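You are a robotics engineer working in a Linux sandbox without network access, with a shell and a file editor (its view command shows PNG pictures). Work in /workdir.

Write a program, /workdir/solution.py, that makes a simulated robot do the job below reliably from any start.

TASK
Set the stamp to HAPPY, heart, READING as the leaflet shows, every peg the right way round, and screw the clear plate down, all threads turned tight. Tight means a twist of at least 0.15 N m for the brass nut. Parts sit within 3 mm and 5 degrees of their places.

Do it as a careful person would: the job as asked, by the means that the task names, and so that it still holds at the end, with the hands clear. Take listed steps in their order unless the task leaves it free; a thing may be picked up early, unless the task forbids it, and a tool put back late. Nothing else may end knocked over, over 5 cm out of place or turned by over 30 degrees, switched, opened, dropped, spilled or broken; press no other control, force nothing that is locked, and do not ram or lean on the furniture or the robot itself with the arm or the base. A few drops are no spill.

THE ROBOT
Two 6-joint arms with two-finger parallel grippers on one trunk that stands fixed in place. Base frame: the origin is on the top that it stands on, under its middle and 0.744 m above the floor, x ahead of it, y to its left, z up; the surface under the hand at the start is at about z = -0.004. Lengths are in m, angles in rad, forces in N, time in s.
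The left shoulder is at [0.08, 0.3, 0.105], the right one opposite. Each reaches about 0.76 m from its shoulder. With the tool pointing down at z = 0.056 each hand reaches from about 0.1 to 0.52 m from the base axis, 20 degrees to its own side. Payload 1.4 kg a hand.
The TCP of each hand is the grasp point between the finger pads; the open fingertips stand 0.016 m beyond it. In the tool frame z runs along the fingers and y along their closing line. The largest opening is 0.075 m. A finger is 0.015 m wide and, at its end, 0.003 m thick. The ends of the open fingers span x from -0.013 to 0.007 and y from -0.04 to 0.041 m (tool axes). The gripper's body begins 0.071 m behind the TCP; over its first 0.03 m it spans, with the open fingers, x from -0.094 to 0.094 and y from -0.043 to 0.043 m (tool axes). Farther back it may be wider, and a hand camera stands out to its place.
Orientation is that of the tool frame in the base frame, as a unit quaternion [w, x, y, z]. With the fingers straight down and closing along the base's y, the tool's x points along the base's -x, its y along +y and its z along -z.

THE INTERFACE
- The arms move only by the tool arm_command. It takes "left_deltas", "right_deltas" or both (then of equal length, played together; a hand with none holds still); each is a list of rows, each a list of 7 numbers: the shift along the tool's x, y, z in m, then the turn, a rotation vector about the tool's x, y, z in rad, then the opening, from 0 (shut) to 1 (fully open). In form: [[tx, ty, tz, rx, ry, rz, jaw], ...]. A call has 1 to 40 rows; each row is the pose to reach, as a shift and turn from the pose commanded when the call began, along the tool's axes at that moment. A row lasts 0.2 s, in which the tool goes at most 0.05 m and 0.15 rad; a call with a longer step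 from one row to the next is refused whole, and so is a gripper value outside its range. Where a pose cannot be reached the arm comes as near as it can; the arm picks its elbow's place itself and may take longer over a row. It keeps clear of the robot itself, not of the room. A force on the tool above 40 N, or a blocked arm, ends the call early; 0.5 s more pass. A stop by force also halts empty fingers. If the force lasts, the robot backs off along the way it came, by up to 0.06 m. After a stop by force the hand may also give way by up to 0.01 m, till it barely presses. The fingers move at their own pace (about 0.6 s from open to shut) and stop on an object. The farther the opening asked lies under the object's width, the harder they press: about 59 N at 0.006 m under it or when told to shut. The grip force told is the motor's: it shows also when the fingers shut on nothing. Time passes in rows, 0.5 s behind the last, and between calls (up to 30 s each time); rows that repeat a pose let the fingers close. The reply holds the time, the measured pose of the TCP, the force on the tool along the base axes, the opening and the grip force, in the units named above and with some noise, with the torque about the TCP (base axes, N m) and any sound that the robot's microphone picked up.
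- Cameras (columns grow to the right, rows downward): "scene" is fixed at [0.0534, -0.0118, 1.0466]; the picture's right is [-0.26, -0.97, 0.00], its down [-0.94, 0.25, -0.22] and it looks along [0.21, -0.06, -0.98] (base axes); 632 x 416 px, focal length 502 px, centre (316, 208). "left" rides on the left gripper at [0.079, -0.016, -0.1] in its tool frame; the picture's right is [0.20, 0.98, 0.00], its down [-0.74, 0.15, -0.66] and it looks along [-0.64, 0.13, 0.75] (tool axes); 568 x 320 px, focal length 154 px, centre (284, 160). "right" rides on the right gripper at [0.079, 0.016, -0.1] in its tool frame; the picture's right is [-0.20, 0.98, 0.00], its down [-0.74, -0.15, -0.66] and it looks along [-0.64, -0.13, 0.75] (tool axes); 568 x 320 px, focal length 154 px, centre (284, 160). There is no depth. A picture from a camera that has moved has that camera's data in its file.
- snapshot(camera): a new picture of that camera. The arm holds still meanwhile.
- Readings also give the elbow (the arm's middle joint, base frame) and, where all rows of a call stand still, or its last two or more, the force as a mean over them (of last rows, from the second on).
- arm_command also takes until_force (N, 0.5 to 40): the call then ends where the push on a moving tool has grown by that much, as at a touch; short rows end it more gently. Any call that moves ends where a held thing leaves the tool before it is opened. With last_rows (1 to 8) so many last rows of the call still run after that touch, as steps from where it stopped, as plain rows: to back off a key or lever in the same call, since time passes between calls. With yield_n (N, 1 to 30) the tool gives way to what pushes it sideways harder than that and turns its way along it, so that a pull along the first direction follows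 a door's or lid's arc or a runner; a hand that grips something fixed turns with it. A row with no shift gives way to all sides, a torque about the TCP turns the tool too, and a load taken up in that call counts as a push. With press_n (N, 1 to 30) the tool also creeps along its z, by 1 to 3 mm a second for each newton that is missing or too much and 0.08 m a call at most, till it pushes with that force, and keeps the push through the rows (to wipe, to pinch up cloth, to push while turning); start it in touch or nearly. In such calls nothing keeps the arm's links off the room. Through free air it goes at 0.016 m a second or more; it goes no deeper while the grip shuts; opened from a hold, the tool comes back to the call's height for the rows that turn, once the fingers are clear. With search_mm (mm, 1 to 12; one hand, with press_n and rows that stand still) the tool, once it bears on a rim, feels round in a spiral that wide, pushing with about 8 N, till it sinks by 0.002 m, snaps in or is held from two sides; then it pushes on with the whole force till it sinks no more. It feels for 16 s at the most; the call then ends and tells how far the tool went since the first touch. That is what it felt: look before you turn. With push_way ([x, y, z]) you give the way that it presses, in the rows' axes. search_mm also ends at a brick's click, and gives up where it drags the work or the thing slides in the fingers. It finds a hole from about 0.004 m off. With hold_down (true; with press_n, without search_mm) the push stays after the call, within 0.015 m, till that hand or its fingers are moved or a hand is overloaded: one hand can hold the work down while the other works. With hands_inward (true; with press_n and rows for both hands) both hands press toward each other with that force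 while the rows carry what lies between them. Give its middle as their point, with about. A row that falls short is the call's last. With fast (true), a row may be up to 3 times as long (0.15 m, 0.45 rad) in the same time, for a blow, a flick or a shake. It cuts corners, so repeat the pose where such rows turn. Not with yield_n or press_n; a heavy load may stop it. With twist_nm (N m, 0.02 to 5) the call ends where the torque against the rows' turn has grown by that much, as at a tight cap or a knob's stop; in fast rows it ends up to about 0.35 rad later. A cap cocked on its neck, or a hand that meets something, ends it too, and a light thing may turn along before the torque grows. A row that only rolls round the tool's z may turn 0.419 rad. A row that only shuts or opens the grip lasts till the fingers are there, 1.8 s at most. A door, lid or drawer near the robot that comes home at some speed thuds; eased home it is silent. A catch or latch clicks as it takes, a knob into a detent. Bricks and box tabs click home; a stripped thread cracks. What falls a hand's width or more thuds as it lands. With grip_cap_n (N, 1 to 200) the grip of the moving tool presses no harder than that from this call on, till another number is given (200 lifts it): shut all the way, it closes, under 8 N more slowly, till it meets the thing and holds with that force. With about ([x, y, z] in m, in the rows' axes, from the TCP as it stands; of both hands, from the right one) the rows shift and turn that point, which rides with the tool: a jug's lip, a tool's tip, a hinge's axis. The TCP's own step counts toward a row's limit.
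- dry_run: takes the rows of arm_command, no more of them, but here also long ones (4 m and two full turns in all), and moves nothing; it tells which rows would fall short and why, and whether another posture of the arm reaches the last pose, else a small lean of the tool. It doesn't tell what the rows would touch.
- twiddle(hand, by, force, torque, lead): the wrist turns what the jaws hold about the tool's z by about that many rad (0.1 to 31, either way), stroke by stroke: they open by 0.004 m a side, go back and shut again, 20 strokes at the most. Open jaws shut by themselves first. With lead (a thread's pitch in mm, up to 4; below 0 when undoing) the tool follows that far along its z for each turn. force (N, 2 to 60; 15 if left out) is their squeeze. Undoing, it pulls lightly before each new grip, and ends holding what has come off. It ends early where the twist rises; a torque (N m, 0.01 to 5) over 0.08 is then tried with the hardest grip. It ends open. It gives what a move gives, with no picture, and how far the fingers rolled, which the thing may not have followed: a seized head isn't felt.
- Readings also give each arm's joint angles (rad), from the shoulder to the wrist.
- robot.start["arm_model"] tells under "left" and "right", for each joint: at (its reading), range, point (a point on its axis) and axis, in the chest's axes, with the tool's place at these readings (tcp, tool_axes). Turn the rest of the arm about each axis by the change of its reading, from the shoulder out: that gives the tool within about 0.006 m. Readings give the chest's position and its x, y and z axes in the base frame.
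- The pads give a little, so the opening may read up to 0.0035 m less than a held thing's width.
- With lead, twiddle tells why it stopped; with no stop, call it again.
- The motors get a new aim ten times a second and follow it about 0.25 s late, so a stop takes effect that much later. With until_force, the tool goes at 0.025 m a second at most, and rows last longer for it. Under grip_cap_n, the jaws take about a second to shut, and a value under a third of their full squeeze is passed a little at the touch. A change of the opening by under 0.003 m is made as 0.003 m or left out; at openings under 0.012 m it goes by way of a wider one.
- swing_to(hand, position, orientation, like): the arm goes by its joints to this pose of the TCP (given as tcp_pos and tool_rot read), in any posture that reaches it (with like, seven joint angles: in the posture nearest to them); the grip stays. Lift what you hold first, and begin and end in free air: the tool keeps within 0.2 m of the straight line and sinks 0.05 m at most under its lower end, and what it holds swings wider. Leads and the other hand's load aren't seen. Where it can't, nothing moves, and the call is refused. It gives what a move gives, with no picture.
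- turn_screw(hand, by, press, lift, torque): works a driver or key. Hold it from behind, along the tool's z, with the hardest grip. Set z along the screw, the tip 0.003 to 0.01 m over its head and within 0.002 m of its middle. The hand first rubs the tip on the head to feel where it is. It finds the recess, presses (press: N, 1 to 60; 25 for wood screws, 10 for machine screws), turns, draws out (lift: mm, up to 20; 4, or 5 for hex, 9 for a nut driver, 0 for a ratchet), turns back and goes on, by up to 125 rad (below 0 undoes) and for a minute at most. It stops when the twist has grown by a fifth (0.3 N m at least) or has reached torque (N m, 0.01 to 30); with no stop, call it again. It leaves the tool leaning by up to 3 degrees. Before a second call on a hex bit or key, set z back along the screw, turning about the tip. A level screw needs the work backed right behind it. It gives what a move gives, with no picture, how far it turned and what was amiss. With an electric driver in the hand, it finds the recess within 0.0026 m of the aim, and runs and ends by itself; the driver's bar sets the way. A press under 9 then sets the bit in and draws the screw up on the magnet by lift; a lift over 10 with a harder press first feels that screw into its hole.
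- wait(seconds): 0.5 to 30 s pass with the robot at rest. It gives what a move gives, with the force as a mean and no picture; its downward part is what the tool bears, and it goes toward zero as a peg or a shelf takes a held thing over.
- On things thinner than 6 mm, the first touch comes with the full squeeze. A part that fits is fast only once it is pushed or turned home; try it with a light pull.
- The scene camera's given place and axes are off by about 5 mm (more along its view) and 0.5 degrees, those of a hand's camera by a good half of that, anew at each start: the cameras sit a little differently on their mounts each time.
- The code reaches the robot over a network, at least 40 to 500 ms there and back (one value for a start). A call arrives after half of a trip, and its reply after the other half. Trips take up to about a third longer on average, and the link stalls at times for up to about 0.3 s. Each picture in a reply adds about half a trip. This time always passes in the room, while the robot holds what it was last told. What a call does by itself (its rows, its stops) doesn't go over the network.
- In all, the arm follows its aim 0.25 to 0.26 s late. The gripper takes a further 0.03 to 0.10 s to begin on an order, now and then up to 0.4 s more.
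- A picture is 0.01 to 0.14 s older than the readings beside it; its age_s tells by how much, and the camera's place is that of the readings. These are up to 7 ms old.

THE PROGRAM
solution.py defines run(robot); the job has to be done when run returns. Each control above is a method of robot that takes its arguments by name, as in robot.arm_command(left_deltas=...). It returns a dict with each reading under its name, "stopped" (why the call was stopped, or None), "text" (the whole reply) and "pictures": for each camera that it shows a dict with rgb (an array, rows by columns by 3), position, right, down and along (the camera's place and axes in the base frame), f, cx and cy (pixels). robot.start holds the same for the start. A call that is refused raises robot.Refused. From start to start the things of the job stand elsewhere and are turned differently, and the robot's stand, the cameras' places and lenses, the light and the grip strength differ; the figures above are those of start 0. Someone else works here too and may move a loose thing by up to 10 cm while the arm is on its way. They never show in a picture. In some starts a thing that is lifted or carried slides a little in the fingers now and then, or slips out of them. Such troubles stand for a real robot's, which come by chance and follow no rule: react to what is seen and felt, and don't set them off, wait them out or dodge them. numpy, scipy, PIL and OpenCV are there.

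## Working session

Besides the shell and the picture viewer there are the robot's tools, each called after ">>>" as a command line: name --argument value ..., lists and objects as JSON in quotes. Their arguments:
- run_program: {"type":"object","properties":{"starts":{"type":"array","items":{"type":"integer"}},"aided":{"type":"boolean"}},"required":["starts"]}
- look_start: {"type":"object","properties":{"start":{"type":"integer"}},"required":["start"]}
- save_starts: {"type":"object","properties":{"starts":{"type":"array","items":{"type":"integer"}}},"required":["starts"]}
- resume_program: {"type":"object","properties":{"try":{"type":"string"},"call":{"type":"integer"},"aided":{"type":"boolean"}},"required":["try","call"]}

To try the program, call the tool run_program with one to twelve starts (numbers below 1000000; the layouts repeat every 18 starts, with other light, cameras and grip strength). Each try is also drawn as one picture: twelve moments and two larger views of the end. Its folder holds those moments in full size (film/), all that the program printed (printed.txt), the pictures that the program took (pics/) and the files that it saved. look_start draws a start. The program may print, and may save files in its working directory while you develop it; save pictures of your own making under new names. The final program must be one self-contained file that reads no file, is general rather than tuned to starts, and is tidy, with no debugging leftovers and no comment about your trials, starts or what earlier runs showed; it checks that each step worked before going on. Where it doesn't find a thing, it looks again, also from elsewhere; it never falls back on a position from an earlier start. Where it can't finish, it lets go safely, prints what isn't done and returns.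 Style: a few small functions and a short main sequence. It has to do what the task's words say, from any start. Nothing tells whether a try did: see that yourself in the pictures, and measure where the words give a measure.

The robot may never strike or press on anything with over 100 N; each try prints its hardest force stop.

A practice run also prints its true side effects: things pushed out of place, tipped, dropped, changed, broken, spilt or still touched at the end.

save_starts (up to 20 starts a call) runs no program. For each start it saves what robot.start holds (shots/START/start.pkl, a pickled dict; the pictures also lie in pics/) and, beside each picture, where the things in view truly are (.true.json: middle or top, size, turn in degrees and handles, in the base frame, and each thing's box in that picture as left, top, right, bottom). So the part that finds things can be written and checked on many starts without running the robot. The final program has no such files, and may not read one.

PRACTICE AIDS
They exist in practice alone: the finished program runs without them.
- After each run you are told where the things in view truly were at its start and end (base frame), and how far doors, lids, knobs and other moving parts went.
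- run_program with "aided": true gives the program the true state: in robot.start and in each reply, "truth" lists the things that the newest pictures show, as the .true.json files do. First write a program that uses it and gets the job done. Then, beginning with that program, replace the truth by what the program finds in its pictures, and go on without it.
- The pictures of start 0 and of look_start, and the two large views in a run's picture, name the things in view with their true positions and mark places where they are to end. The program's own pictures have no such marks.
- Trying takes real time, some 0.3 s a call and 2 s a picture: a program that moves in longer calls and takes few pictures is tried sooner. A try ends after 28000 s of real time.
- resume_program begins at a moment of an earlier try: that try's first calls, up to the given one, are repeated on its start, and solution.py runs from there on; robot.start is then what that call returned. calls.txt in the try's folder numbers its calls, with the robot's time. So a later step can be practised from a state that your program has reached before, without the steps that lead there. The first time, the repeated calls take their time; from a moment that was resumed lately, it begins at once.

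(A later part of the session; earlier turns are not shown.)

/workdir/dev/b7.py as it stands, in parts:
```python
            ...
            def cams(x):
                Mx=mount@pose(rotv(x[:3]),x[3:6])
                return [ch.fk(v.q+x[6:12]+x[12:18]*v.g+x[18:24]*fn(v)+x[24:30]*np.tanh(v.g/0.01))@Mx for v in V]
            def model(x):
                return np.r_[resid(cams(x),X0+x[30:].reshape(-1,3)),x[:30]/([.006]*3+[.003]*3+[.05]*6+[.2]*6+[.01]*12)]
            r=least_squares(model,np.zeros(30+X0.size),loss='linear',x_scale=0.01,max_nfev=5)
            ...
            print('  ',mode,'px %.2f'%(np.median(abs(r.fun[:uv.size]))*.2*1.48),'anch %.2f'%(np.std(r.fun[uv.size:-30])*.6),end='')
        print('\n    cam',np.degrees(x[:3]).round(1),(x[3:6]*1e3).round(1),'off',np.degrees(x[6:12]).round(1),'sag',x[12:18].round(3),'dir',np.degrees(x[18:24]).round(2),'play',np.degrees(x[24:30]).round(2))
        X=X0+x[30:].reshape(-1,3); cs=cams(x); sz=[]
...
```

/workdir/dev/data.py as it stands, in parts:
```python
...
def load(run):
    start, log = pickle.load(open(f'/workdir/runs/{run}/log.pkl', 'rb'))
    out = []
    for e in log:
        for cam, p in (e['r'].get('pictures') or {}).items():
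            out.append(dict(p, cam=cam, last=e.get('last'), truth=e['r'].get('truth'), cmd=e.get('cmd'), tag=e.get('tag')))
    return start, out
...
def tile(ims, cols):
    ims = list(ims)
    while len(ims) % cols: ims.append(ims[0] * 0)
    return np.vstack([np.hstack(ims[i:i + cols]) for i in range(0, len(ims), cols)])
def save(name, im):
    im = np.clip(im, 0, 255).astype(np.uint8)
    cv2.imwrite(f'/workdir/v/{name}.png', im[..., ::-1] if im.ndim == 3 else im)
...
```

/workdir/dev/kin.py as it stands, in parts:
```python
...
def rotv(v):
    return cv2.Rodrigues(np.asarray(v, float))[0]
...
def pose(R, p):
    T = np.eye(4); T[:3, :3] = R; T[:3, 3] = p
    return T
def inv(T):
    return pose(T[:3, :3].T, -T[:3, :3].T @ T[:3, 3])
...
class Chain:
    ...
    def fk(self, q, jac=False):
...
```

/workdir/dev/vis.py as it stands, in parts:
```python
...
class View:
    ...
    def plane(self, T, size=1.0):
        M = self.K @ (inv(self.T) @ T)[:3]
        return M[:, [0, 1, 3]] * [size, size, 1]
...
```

View /workdir/v/a.png

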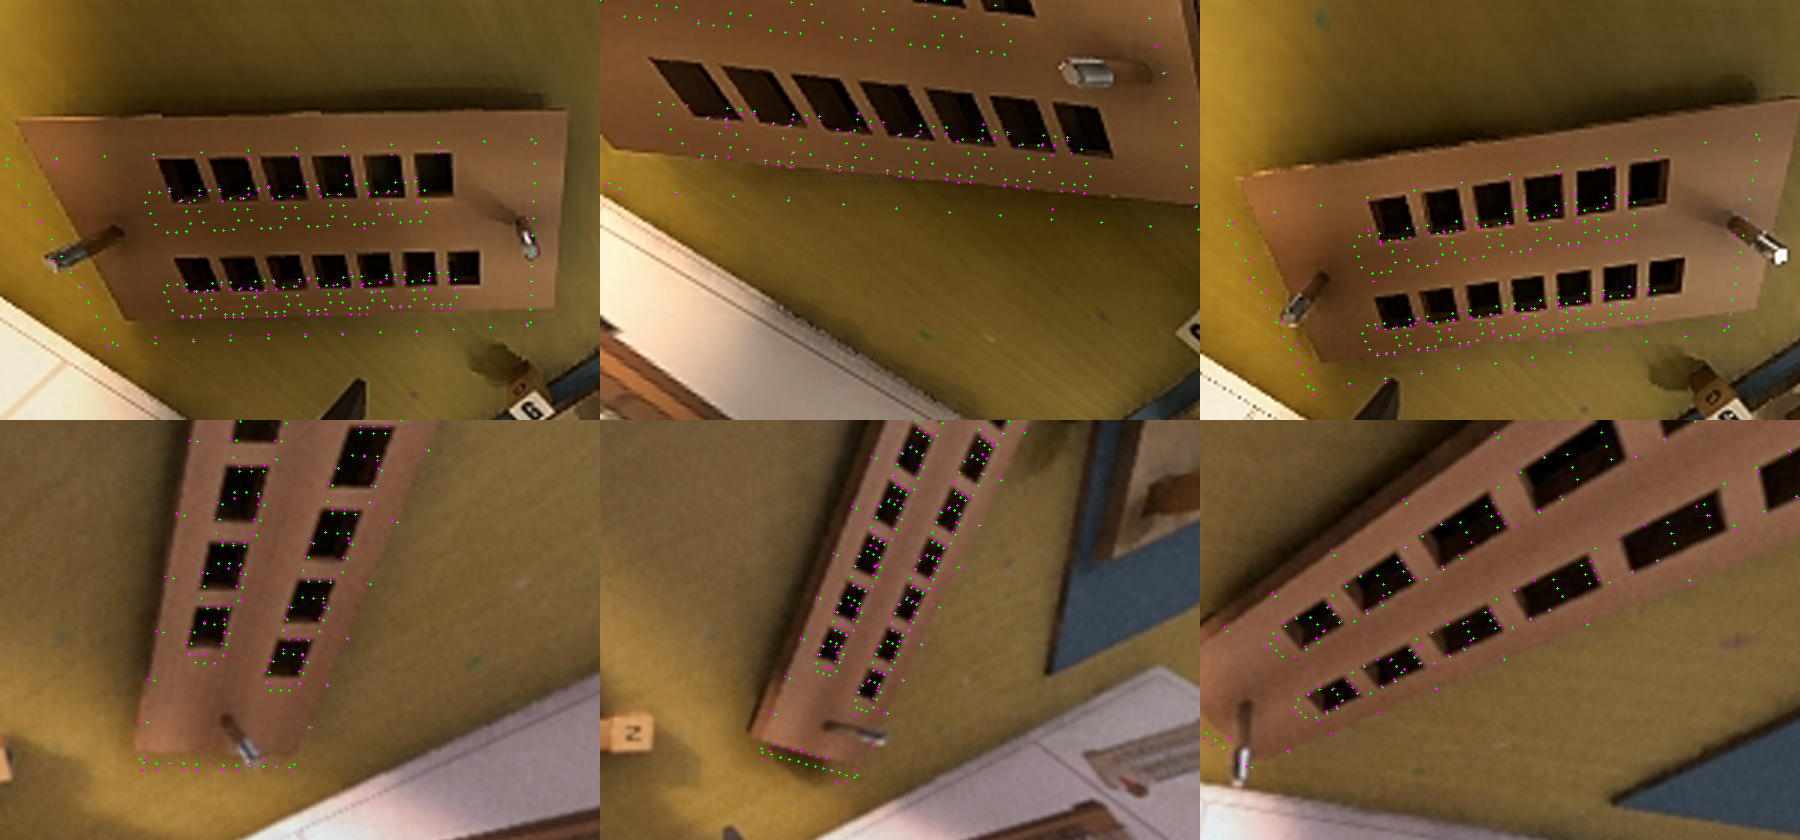

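```bash
cd /workdir/dev; export OMP_NUM_THREADS=1 OPENBLAS_NUM_THREADS=1; python3 - <<'E'
s=open('b7.py').read()
s=s.replace("return [ch.fk(v.q+x[6:12]+x[12:18]*v.g+x[18:24]*fn(v)+x[24:30]*np.tanh(v.g/0.01))@Mx for v in V]","B=pose(np.eye(3),ch.point[0]); B=B@pose(rotv([x[27],x[28],0]),x[24:27])@inv(B)\n                return [B@ch.fk(v.q+x[6:12]+x[12:18]*v.g+x[18:24]*fn(v))@Mx for v in V]").replace("[.01]*12","[.01]*6+[.015]*3+[.01]*3").replace("'play',np.degrees(x[24:30]).round(2)","'base',(x[24:27]*1e3).round(1),np.degrees(x[27:29]).round(2),'tcp err',((cams(x)[0]@inv(mount@pose(rotv(x[:3]),x[3:6])))[:3,3]*1e3-V[0].tool[:3,3]*1e3).round(1)").replace("<0.016]","<0.02]")
open('b7.py','w').write(s)
E
python3 b7.py | grep -v "lag\|label size"; python3 b9.py
```

```text
   dq px 0.20 anch 0.18
    cam [-0.1  0.   0. ] [ 0.6 -5.3  0.3] off [ 0.5  0.3 -0.3  2.2  1.6 -2.2] sag [ 0.    -0.006  0.01  -0.101 -0.118 -0.154] dir [-0.13 -0.03  0.02 -0.11 -0.08 -0.06] base [ 8.1 -3.1 -2.3] [-0.04 -0.5 ] tcp err [2.9 0.9 1.3]
   A []
   dq px 0.21 anch 0.27
    cam [ 0.  -0.2 -0. ] [-3.2 -1.2  3.4] off [ 0.1  0.7  0.4 -2.7  0.5  1.3] sag [-0.    -0.026  0.022 -0.172 -0.21  -0.081] dir [-0.15 -0.06 -0.01 -0.06 -0.1   0.03] base [-10.3  -0.4   4.8] [-0.02 -1.3 ] tcp err [ 1.5 -1.3  4. ]
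   A []
   dq px 0.17 anch 0.23
    cam [0. 0. 0.] [ 0.3  3.6 -1.9] off [ 0.9  0.1  0.6 -1.   3.2  0.1] sag [-0.    -0.017  0.034 -0.098 -0.06   0.006] dir [-0.13 -0.01 -0.   -0.06 -0.06 -0.05] base [-3.1 -3.7 -1. ] [ 0.1  -0.71] tcp err [1.1 0.9 2.3]
   A []
   dq px 0.14 anch 0.28
    cam [-0.2 -0.1 -0.2] [ 2.1  0.2 -2. ] off [ 0.7 -0.3 -0.5  3.4  2.1 -1.7] sag [ 0.    -0.009 -0.018 -0.042 -0.034  0.111] dir [-0.17 -0.1  -0.02 -0.1  -0.07 -0.01] base [12.4  2.7 -3.6] [-0.25  0.12] tcp err [-1.2 -2.  -0.5]
   A []
   dq px 0.16 anch 0.15
    cam [0.3 0.  0.1] [ 0.7  3.1 -0.9] off [ 0.  -0.4  0.9  2.4  0.6 -3.4] sag [-0.    -0.041  0.041 -0.159 -0.156 -0.015] dir [-0.12  0.02  0.05 -0.05 -0.06 -0.04] base [11.6 -3.8 -2.5] [ 0.21 -0.74] tcp err [ 2.8 -0.3 -0.5]
   A []
   dq px 0.20 anch 0.24
    cam [ 0.1 -0.2 -0.2] [-0.1 -6.1 -3.9] off [ 0.4  0.4 -0.4  0.9  1.7  0.6] sag [ 0.     0.005 -0.016 -0.048 -0.099 -0.146] dir [-0.15 -0.09  0.   -0.09 -0.05 -0.05] base [4.  1.1 0.5] [-0.14 -0.32] tcp err [ 0.9 -2.1  1. ]
   A []
   dq px 0.16 anch 0.26
    cam [-0.   0.1  0.2] [-0.8 -1.4 -3.4] off [-0.3 -0.6  0.2  2.2 -0.9 -5.8] sag [-0.    -0.041  0.041 -0.168 -0.164  0.061] dir [-0.16 -0.03  0.02 -0.08 -0.09 -0.1 ] base [ 8.5 -2.9 -5.8] [-0.03 -0.68] tcp err [ 4.3 -2.7 -1.8]
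   A []
   dq px 0.19 anch 0.28
    cam [ 0.4 -0.1 -0.1] [ 0.1 -2.1 -0.7] off [ 0.   0.1  0.2 -0.6  0.7  1.8] sag [-0.    -0.026  0.023 -0.145 -0.177  0.113] dir [-0.17 -0.11 -0.01 -0.07 -0.1  -0.01] base [-2.8 -0.1  1.8] [-0.09 -0.64] tcp err [ 1.2 -2.1  2.6]
   A []
== 0 1.009433962264151 -0.004
left holder [ 0.0249 -1.0534] z 23.374158831617464 [12.4 -0.1  0.1] [211.57  78.4   14.93  14.75  20.56  37.08] 0.23 608
right holder [0.0232 0.5862] z 22.516422910160827 [12.6 -0.  -0.1] [211.61  78.28  15.03  14.99  20.6   37.06] 0.24 2005
  peg 1 9.48321270281517 [17.57 22.44 14.57 18.15] 0.32 784
  peg 0 12.532343297258961 [17.85 18.89 14.3  20.33] 0.06 367
  rack [0.0126 0.1088] 11.412593871925337 [128.06 138.19  16.03  41.18  45.39] 0.32 1564
  bar [ 0.6383  0.1468 14.5091] [3.8 0.4 0.1] 0 [101.33  13.03  22.49] 0.41 642
  nut [ 0.5272 -0.1782  7.2181] [24.8   5.89] 0.48 155
== 4 0.9056603773584906 -0.006
left holder [-0.0995 -0.2424] z 22.176277371946302 [-159.7   -0.2    0.1] [211.82  78.34  15.18  15.07  20.59  36.95] 0.29 792
right holder [-0.0365  1.6148] z 22.445200635239498 [-159.3    0.7    0.2] [213.06  79.15  14.47  14.8   20.75  37.37] 0.3 1587
  rack [ 0.0936 -0.0031] 10.53199051116441 [128.85 138.91  15.92  41.5   45.5 ] 0.28 1050
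  bar [-0.3942  1.4261 14.8174] [-14.2  -6.   -0.6] 6 [101.18  13.1   22.58] 0.39 294
  nut [ 1.6911 -0.8287  6.5503] [25.54  5.62] 0.4 183
== 16 0.9150943396226415 0.0
left holder [1.3371 0.0247] z 22.099812566177757 [134.8  -0.    0.4] [211.74  77.99  15.06  15.11  20.58  37.01] 0.29 2091
right holder [0.8114 2.29  ] z 23.211164732685944 [134.7   0.3  -0.2] [212.19  79.13  14.71  14.63  20.64  37.13] 0.43 623
  peg 2 10.828565572934327 [16.04 22.11 12.61 14.16] 0.16 521
  rack [ 0.2903 -0.4732] 11.550535271859532 [128.63 138.73  15.74  41.43  45.43] 0.38 2394
  bar [-0.3678  0.9353 14.5123] [14.8 -4.4  6.8] 9 [99.97 12.53 22.68] 0.28 464
  nut [-0.3026 -1.0612  6.9165] [24.64  5.42] 0.43 355
== 8 0.9811320754716981 -0.008
left holder [ 0.1616 -0.2282] z 22.799212197817933 [-176.7   -0.6    0.2] [211.27  77.91  15.08  15.12  20.53  36.87] 0.34 1316
right holder [1.1263 0.4767] z 22.229596203639836 [-176.7    0.1    0.3] [213.51  78.53  15.09  15.29  20.68  37.05] 0.29 689
  peg 1 9.935837860521893 [18.24 23.06 13.88 19.55] 0.08 371
  rack [ 0.0711 -0.1564] 10.683844374888803 [127.99 138.16  16.25  41.33  45.35] 0.28 1864
  bar [-2.807  -0.1077 14.3528] [-39.6   3.3  -6.7] 6 [100.98  12.35  23.14] 0.15 174
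  nut [-0.8133 -0.1914  7.0825] [24.67  6.39] 0.45 218
```

```bash
cd /workdir/dev; cat > b11.py <<'E'
from data import *
from vis import *
ims=[]
for s in range(18):
    c=[View(pickle.load(open(f'../shots/{k}/start.pkl','rb'))['pictures']['scene']) for k in (s,s+18)]
    v=min(c,key=lambda v:np.hypot(v.T[0,3]-.3,v.T[1,3]*2))
    T=pose(np.array([[0,-1,0],[-1,0,0],[0,0,-1.]]),[0.75,0.72,-0.005]); st=0.003
    im=cv2.warpPerspective(v.rgb,v.plane(T,st),(480,260),flags=cv2.WARP_INVERSE_MAP|cv2.INTER_LINEAR)
    for y in (.3,-.3): cv2.circle(im,(int((.72-y)/st),int((.75-.06)/st)),int(.495/st),(255,0,0))
    cv2.line(im,(0,int(.25/st)),(480,int(.25/st)),(0,255,255)); cv2.putText(im,str(s),(3,15),0,.6,(255,255,0),2)
    ims.append(im)
save('a',tile(ims,4))
E
python3 b11.py
```

```text
(no output)
```

View /workdir/v/a.png

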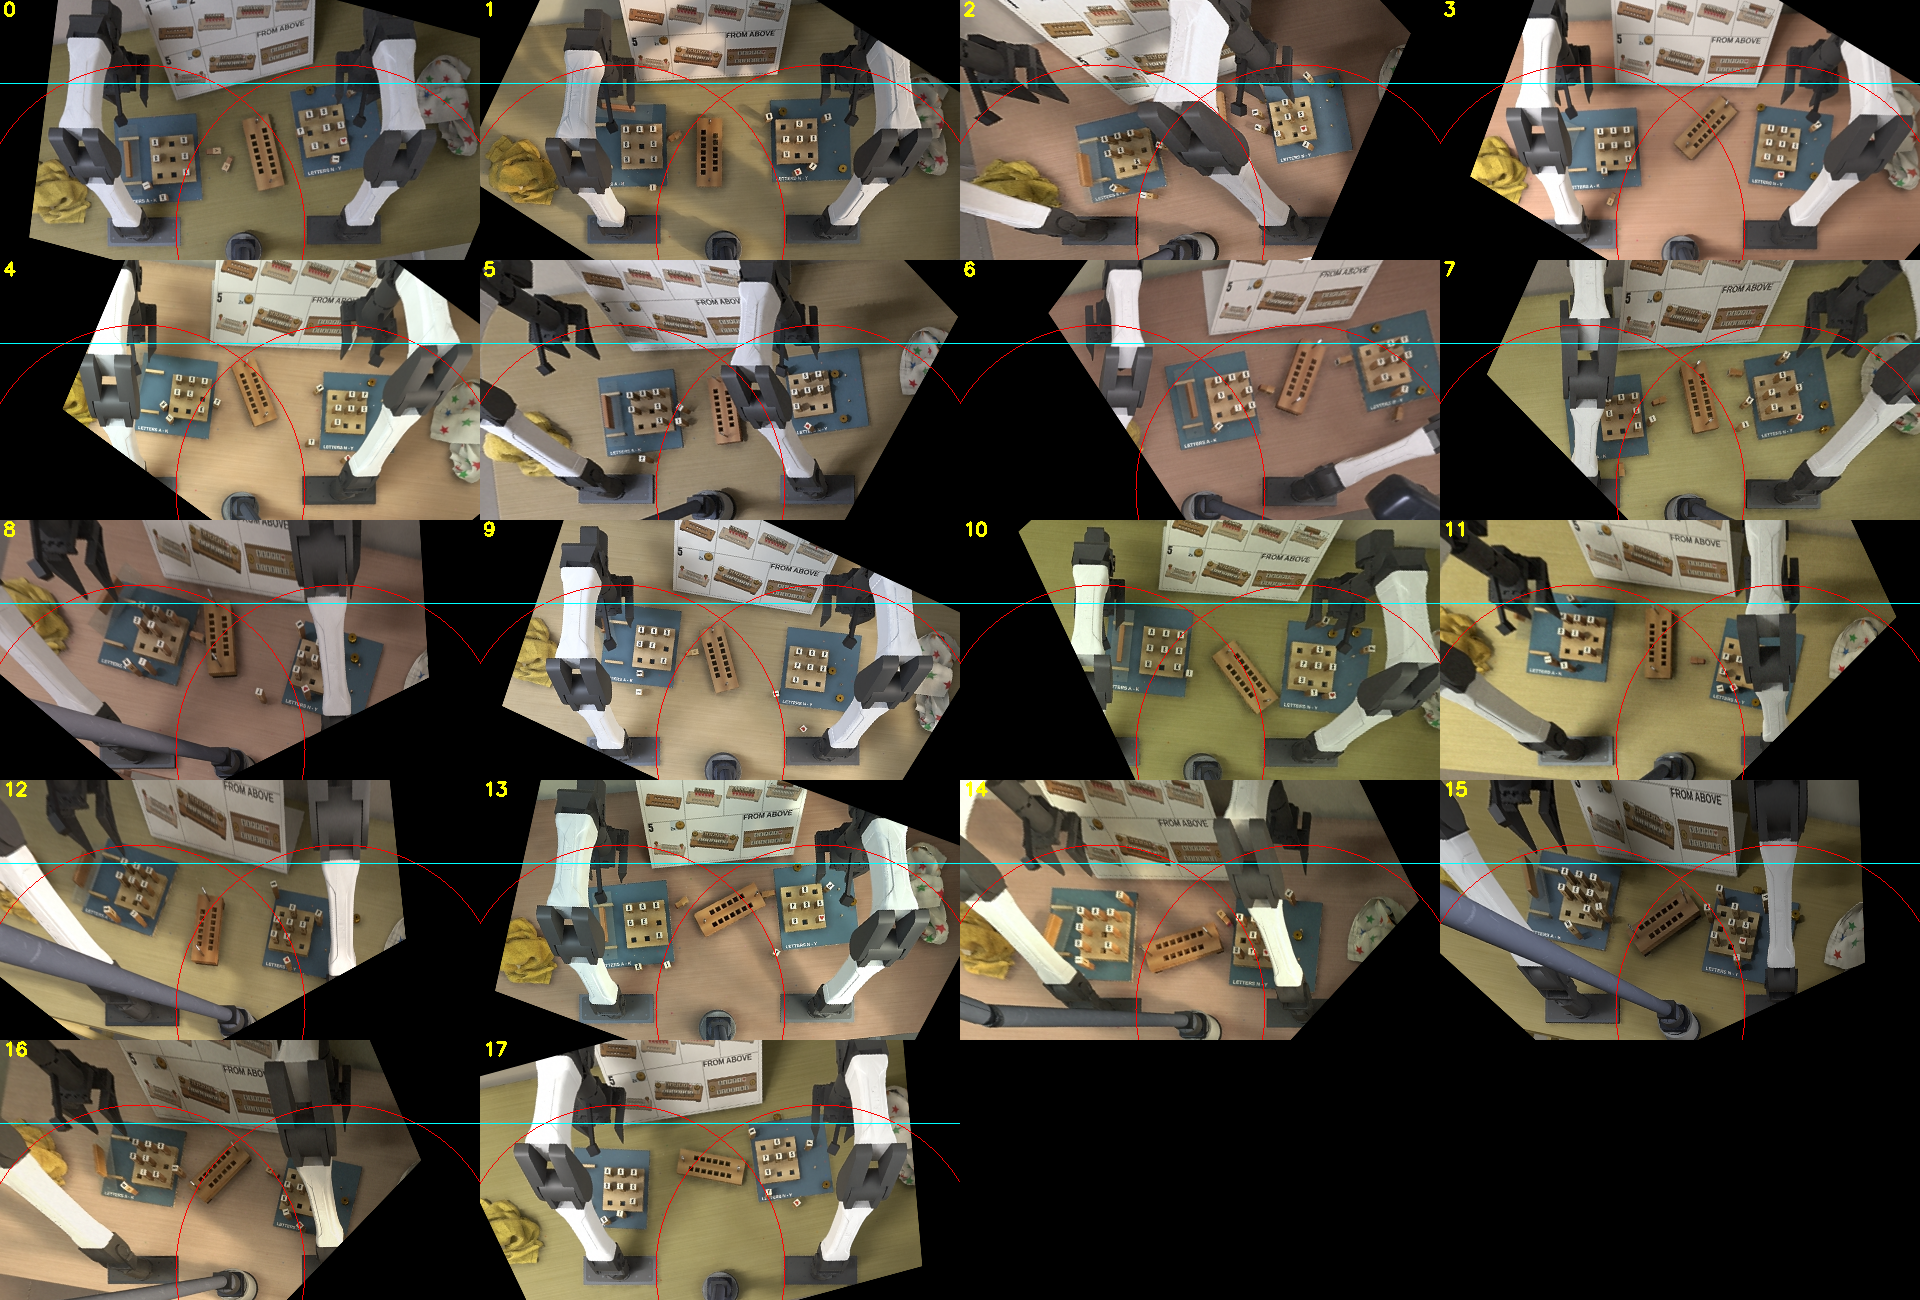

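```bash
cd /workdir && ls -la . dev runs shots | head -120 && cat dev/kin.py dev/exp_base.py
```

```text
.:
total 48
drwxr-xr-x  8 agent agent 4096 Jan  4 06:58 .
drwxr-xr-x 22 root  root  4096 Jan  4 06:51 ..
drwxr-xr-x  2 agent agent 4096 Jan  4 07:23 dev
-rw-r--r--  1 agent agent  711 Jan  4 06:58 mont.py
drwxr-xr-x  2 agent agent 4096 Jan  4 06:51 pics
drwxr-xr-x  7 agent agent 4096 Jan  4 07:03 runs
drwxr-xr-x 38 agent agent 4096 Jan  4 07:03 shots
-rw-r--r--  1 agent agent 5434 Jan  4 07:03 solution.py
drwxr-xr-x  3 agent agent 4096 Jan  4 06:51 start0
-rw-r--r--  1 agent agent  290 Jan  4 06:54 up.py
drwxr-xr-x  2 agent agent 4096 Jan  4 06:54 v

dev:
total 144
drwxr-xr-x 2 agent agent  4096 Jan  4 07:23 .
drwxr-xr-x 8 agent agent  4096 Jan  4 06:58 ..
-rw-r--r-- 1 agent agent  1148 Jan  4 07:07 b1.py
-rw-r--r-- 1 agent agent   795 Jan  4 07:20 b10.py
-rw-r--r-- 1 agent agent   660 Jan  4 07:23 b11.py
-rw-r--r-- 1 agent agent   695 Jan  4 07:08 b2.py
-rw-r--r-- 1 agent agent  1209 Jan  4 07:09 b3.py
-rw-r--r-- 1 agent agent  2835 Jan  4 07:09 b4.py
-rw-r--r-- 1 agent agent  4158 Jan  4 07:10 b5.py
-rw-r--r-- 1 agent agent  1037 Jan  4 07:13 b6.py
-rw-r--r-- 1 agent agent  3692 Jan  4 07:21 b7.py
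-rw-r--r-- 1 agent agent  1218 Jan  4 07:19 b8.py
-rw-r--r-- 1 agent agent  4266 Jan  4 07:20 b9.py
-rw-r--r-- 1 agent agent 46293 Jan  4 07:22 cams004.pkl
-rw-r--r-- 1 agent agent  1457 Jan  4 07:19 data.py
-rw-r--r-- 1 agent agent  1589 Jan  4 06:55 e1.py
-rw-r--r-- 1 agent agent  1218 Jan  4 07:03 e2.py
-rw-r--r-- 1 agent agent  1992 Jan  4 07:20 edge.py
-rw-r--r-- 1 agent agent  2341 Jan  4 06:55 exp_base.py
-rw-r--r-- 1 agent agent  1833 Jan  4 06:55 kin.py
-rw-r--r-- 1 agent agent  8747 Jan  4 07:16 vis.py

runs:
total 28
drwxr-xr-x 7 agent agent 4096 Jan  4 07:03 .
drwxr-xr-x 8 agent agent 4096 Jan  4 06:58 ..
drwxr-xr-x 4 agent agent 4096 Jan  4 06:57 002_start0
drwxr-xr-x 4 agent agent 4096 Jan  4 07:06 004_start0
drwxr-xr-x 4 agent agent 4096 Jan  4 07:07 004_start16
drwxr-xr-x 4 agent agent 4096 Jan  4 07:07 004_start4
drwxr-xr-x 4 agent agent 4096 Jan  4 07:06 004_start8

shots:
total 152
drwxr-xr-x 38 agent agent 4096 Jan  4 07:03 .
drwxr-xr-x  8 agent agent 4096 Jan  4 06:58 ..
drwxr-xr-x  3 agent agent 4096 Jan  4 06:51 0
drwxr-xr-x  3 agent agent 4096 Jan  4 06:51 1
drwxr-xr-x  3 agent agent 4096 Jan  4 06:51 10
drwxr-xr-x  3 agent agent 4096 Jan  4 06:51 11
drwxr-xr-x  3 agent agent 4096 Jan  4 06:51 12
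drwxr-xr-x  3 agent agent 4096 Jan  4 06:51 13
drwxr-xr-x  3 agent agent 4096 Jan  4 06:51 14
drwxr-xr-x  3 agent agent 4096 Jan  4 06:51 15
drwxr-xr-x  3 agent agent 4096 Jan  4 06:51 16
drwxr-xr-x  3 agent agent 4096 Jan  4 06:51 17
drwxr-xr-x  3 agent agent 4096 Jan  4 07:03 18
drwxr-xr-x  3 agent agent 4096 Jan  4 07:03 19
drwxr-xr-x  3 agent agent 4096 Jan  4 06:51 2
drwxr-xr-x  3 agent agent 4096 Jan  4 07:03 20
drwxr-xr-x  3 agent agent 4096 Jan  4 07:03 21
drwxr-xr-x  3 agent agent 4096 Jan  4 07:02 22
drwxr-xr-x  3 agent agent 4096 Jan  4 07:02 23
drwxr-xr-x  3 agent agent 4096 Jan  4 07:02 24
drwxr-xr-x  3 agent agent 4096 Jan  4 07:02 25
drwxr-xr-x  3 agent agent 4096 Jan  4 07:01 26
drwxr-xr-x  3 agent agent 4096 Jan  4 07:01 27
drwxr-xr-x  3 agent agent 4096 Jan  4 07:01 28
drwxr-xr-x  3 agent agent 4096 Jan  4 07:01 29
drwxr-xr-x  3 agent agent 4096 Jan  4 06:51 3
drwxr-xr-x  3 agent agent 4096 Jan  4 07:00 30
drwxr-xr-x  3 agent agent 4096 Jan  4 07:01 31
drwxr-xr-x  3 agent agent 4096 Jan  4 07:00 32
drwxr-xr-x  3 agent agent 4096 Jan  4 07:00 33
drwxr-xr-x  3 agent agent 4096 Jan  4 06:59 34
drwxr-xr-x  3 agent agent 4096 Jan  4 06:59 35
drwxr-xr-x  3 agent agent 4096 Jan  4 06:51 4
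drwxr-xr-x  3 agent agent 4096 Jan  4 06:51 5
drwxr-xr-x  3 agent agent 4096 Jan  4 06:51 6
drwxr-xr-x  3 agent agent 4096 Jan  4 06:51 7
drwxr-xr-x  3 agent agent 4096 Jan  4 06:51 8
drwxr-xr-x  3 agent agent 4096 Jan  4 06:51 9
import numpy as np
from scipy.spatial.transform import Rotation as Rot
import cv2

def rotv(v):
    return cv2.Rodrigues(np.asarray(v, float))[0]
def logr(R):
    return Rot.from_matrix(R).as_rotvec()
def pose(R, p):
    T = np.eye(4); T[:3, :3] = R; T[:3, 3] = p
    return T
def inv(T):
    return pose(T[:3, :3].T, -T[:3, :3].T @ T[:3, 3])
def rz(a): return rotv([0, 0, a])
DOWN = np.diag([-1., 1., -1.])
def down(p, yaw): return pose(rz(yaw) @ DOWN, p)

class Chain:
    def __init__(self, start, side):
        m = start["arm_model"][side]
        use = [0, 1, 3, 4, 5, 6]
        chest = np.array(start["chest position"])
        self.at = np.array(m["at"])[use]
        self.lo, self.hi = np.array(m["range"])[use].T
        self.point = np.array(m["point"])[use] + chest
        ax = np.array(m["axis"])[use]
        self.axis = ax / np.linalg.norm(ax, axis=1)[:, None]
        self.home = pose(Rot.from_matrix(np.array(m["tool_axes"]).T).as_matrix(), np.array(m["tcp"]) + chest)
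    def fk(self, q, jac=False):
        T = np.eye(4); A = []; P = []
        for a, p, d in zip(self.axis, self.point, q - self.at):
            A.append(T[:3, :3] @ a); P.append(T[:3, :3] @ p + T[:3, 3])
            R = rotv(a * d)
            T = T @ pose(R, p - R @ p)
        T = T @ self.home
        if not jac: return T
        A = np.array(A); P = np.array(P)
        return T, np.vstack([np.cross(A, T[:3, 3] - P).T, A.T])
    def ik(self, G, q=None):
        q = self.at.copy() if q is None else q.copy()
        for _ in range(60):
            T, J = self.fk(q, True)
            e = np.r_[G[:3, 3] - T[:3, 3], logr(G[:3, :3] @ T[:3, :3].T)]
            if np.abs(e).max() < 1e-5: return q
            d = np.linalg.solve(J.T @ J + 1e-5 * np.eye(6), J.T @ e)
            q = q + d * min(1, 0.4 / np.abs(d).max())
        return None
import pickle, time
np.set_printoptions(precision=4, suppress=True, linewidth=200)
LOG = []
def meas(r, s):
    return pose(Rot.from_quat(r[s + "_tool_rot"], scalar_first=True).as_matrix(), r[s + "_tcp_pos"])
class Arm:
    def __init__(self, robot, side):
        self.robot, self.side = robot, side
        self.r = robot.start
        self.cmd = meas(self.r, side); self.jaw = 1.0
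        try: self.chain = Chain(robot.start, side)
        except KeyError: pass
    @property
    def T(self): return meas(self.r, self.side)
    def note(self, tag, r):
        self.r = r; s = self.side
        e = self.T[:3, 3] - self.cmd[:3, 3]
        print(f"{tag:10s} t={r['clock']:.1f} {s[0]} p={self.T[:3,3]} e={np.round(e*1e3,1)} er={np.round(np.degrees(logr(self.T[:3,:3]@self.cmd[:3,:3].T)),1)} F={r[s+'_force']} M={r[s+'_ft_torque']} w={r[s+'_grip_width']} gf={r[s+'_grasp_force']} stop={r['stopped']} pics={list(r.get('pictures') or [])}")
        LOG.append(dict(tag=tag, side=s, cmd=self.cmd.copy(), r=r))
        return r
    def swing(self, T):
        r = self.robot.swing_to(hand=self.side, position=T[:3, 3].tolist(), orientation=Rot.from_matrix(T[:3, :3]).as_quat(scalar_first=True).tolist())
        self.cmd = T.copy()
        return self.note("swing", r)
    def move(self, *Ts, jaw=None, step=0.03, turn=0.14, hold=0, tag="move", **kw):
        if jaw is not None: self.jaw = jaw
        rows = []; A = self.cmd
        for B in Ts:
            w = logr(A[:3, :3].T @ B[:3, :3]); d = B[:3, 3] - A[:3, 3]
            n = int(max(1, np.ceil(np.linalg.norm(d) / step), np.ceil(np.linalg.norm(w) / turn)))
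            for k in range(1, n + 1):
                D = inv(self.cmd) @ pose(A[:3, :3] @ rotv(w * k / n), A[:3, 3] + d * k / n)
                rows.append([*D[:3, 3], *logr(D[:3, :3]), self.jaw])
            A = B
        rows += [rows[-1]] * hold
        r = self.robot.arm_command(**{self.side + "_deltas": [[float(x) for x in w] for w in rows]}, **kw)
        self.cmd = A.copy()
        return self.note(tag, r)
    def snap(self, cam=None, tag="snap"):
        r = self.robot.snapshot(camera=cam or self.side)
        LOG.append(dict(tag=tag, side=self.side, cmd=self.cmd.copy(), r=r, last=self.r))
        return r
def run(robot):
    try: main(robot)
    finally: pickle.dump((robot.start, LOG), open("log.pkl", "wb"))
```

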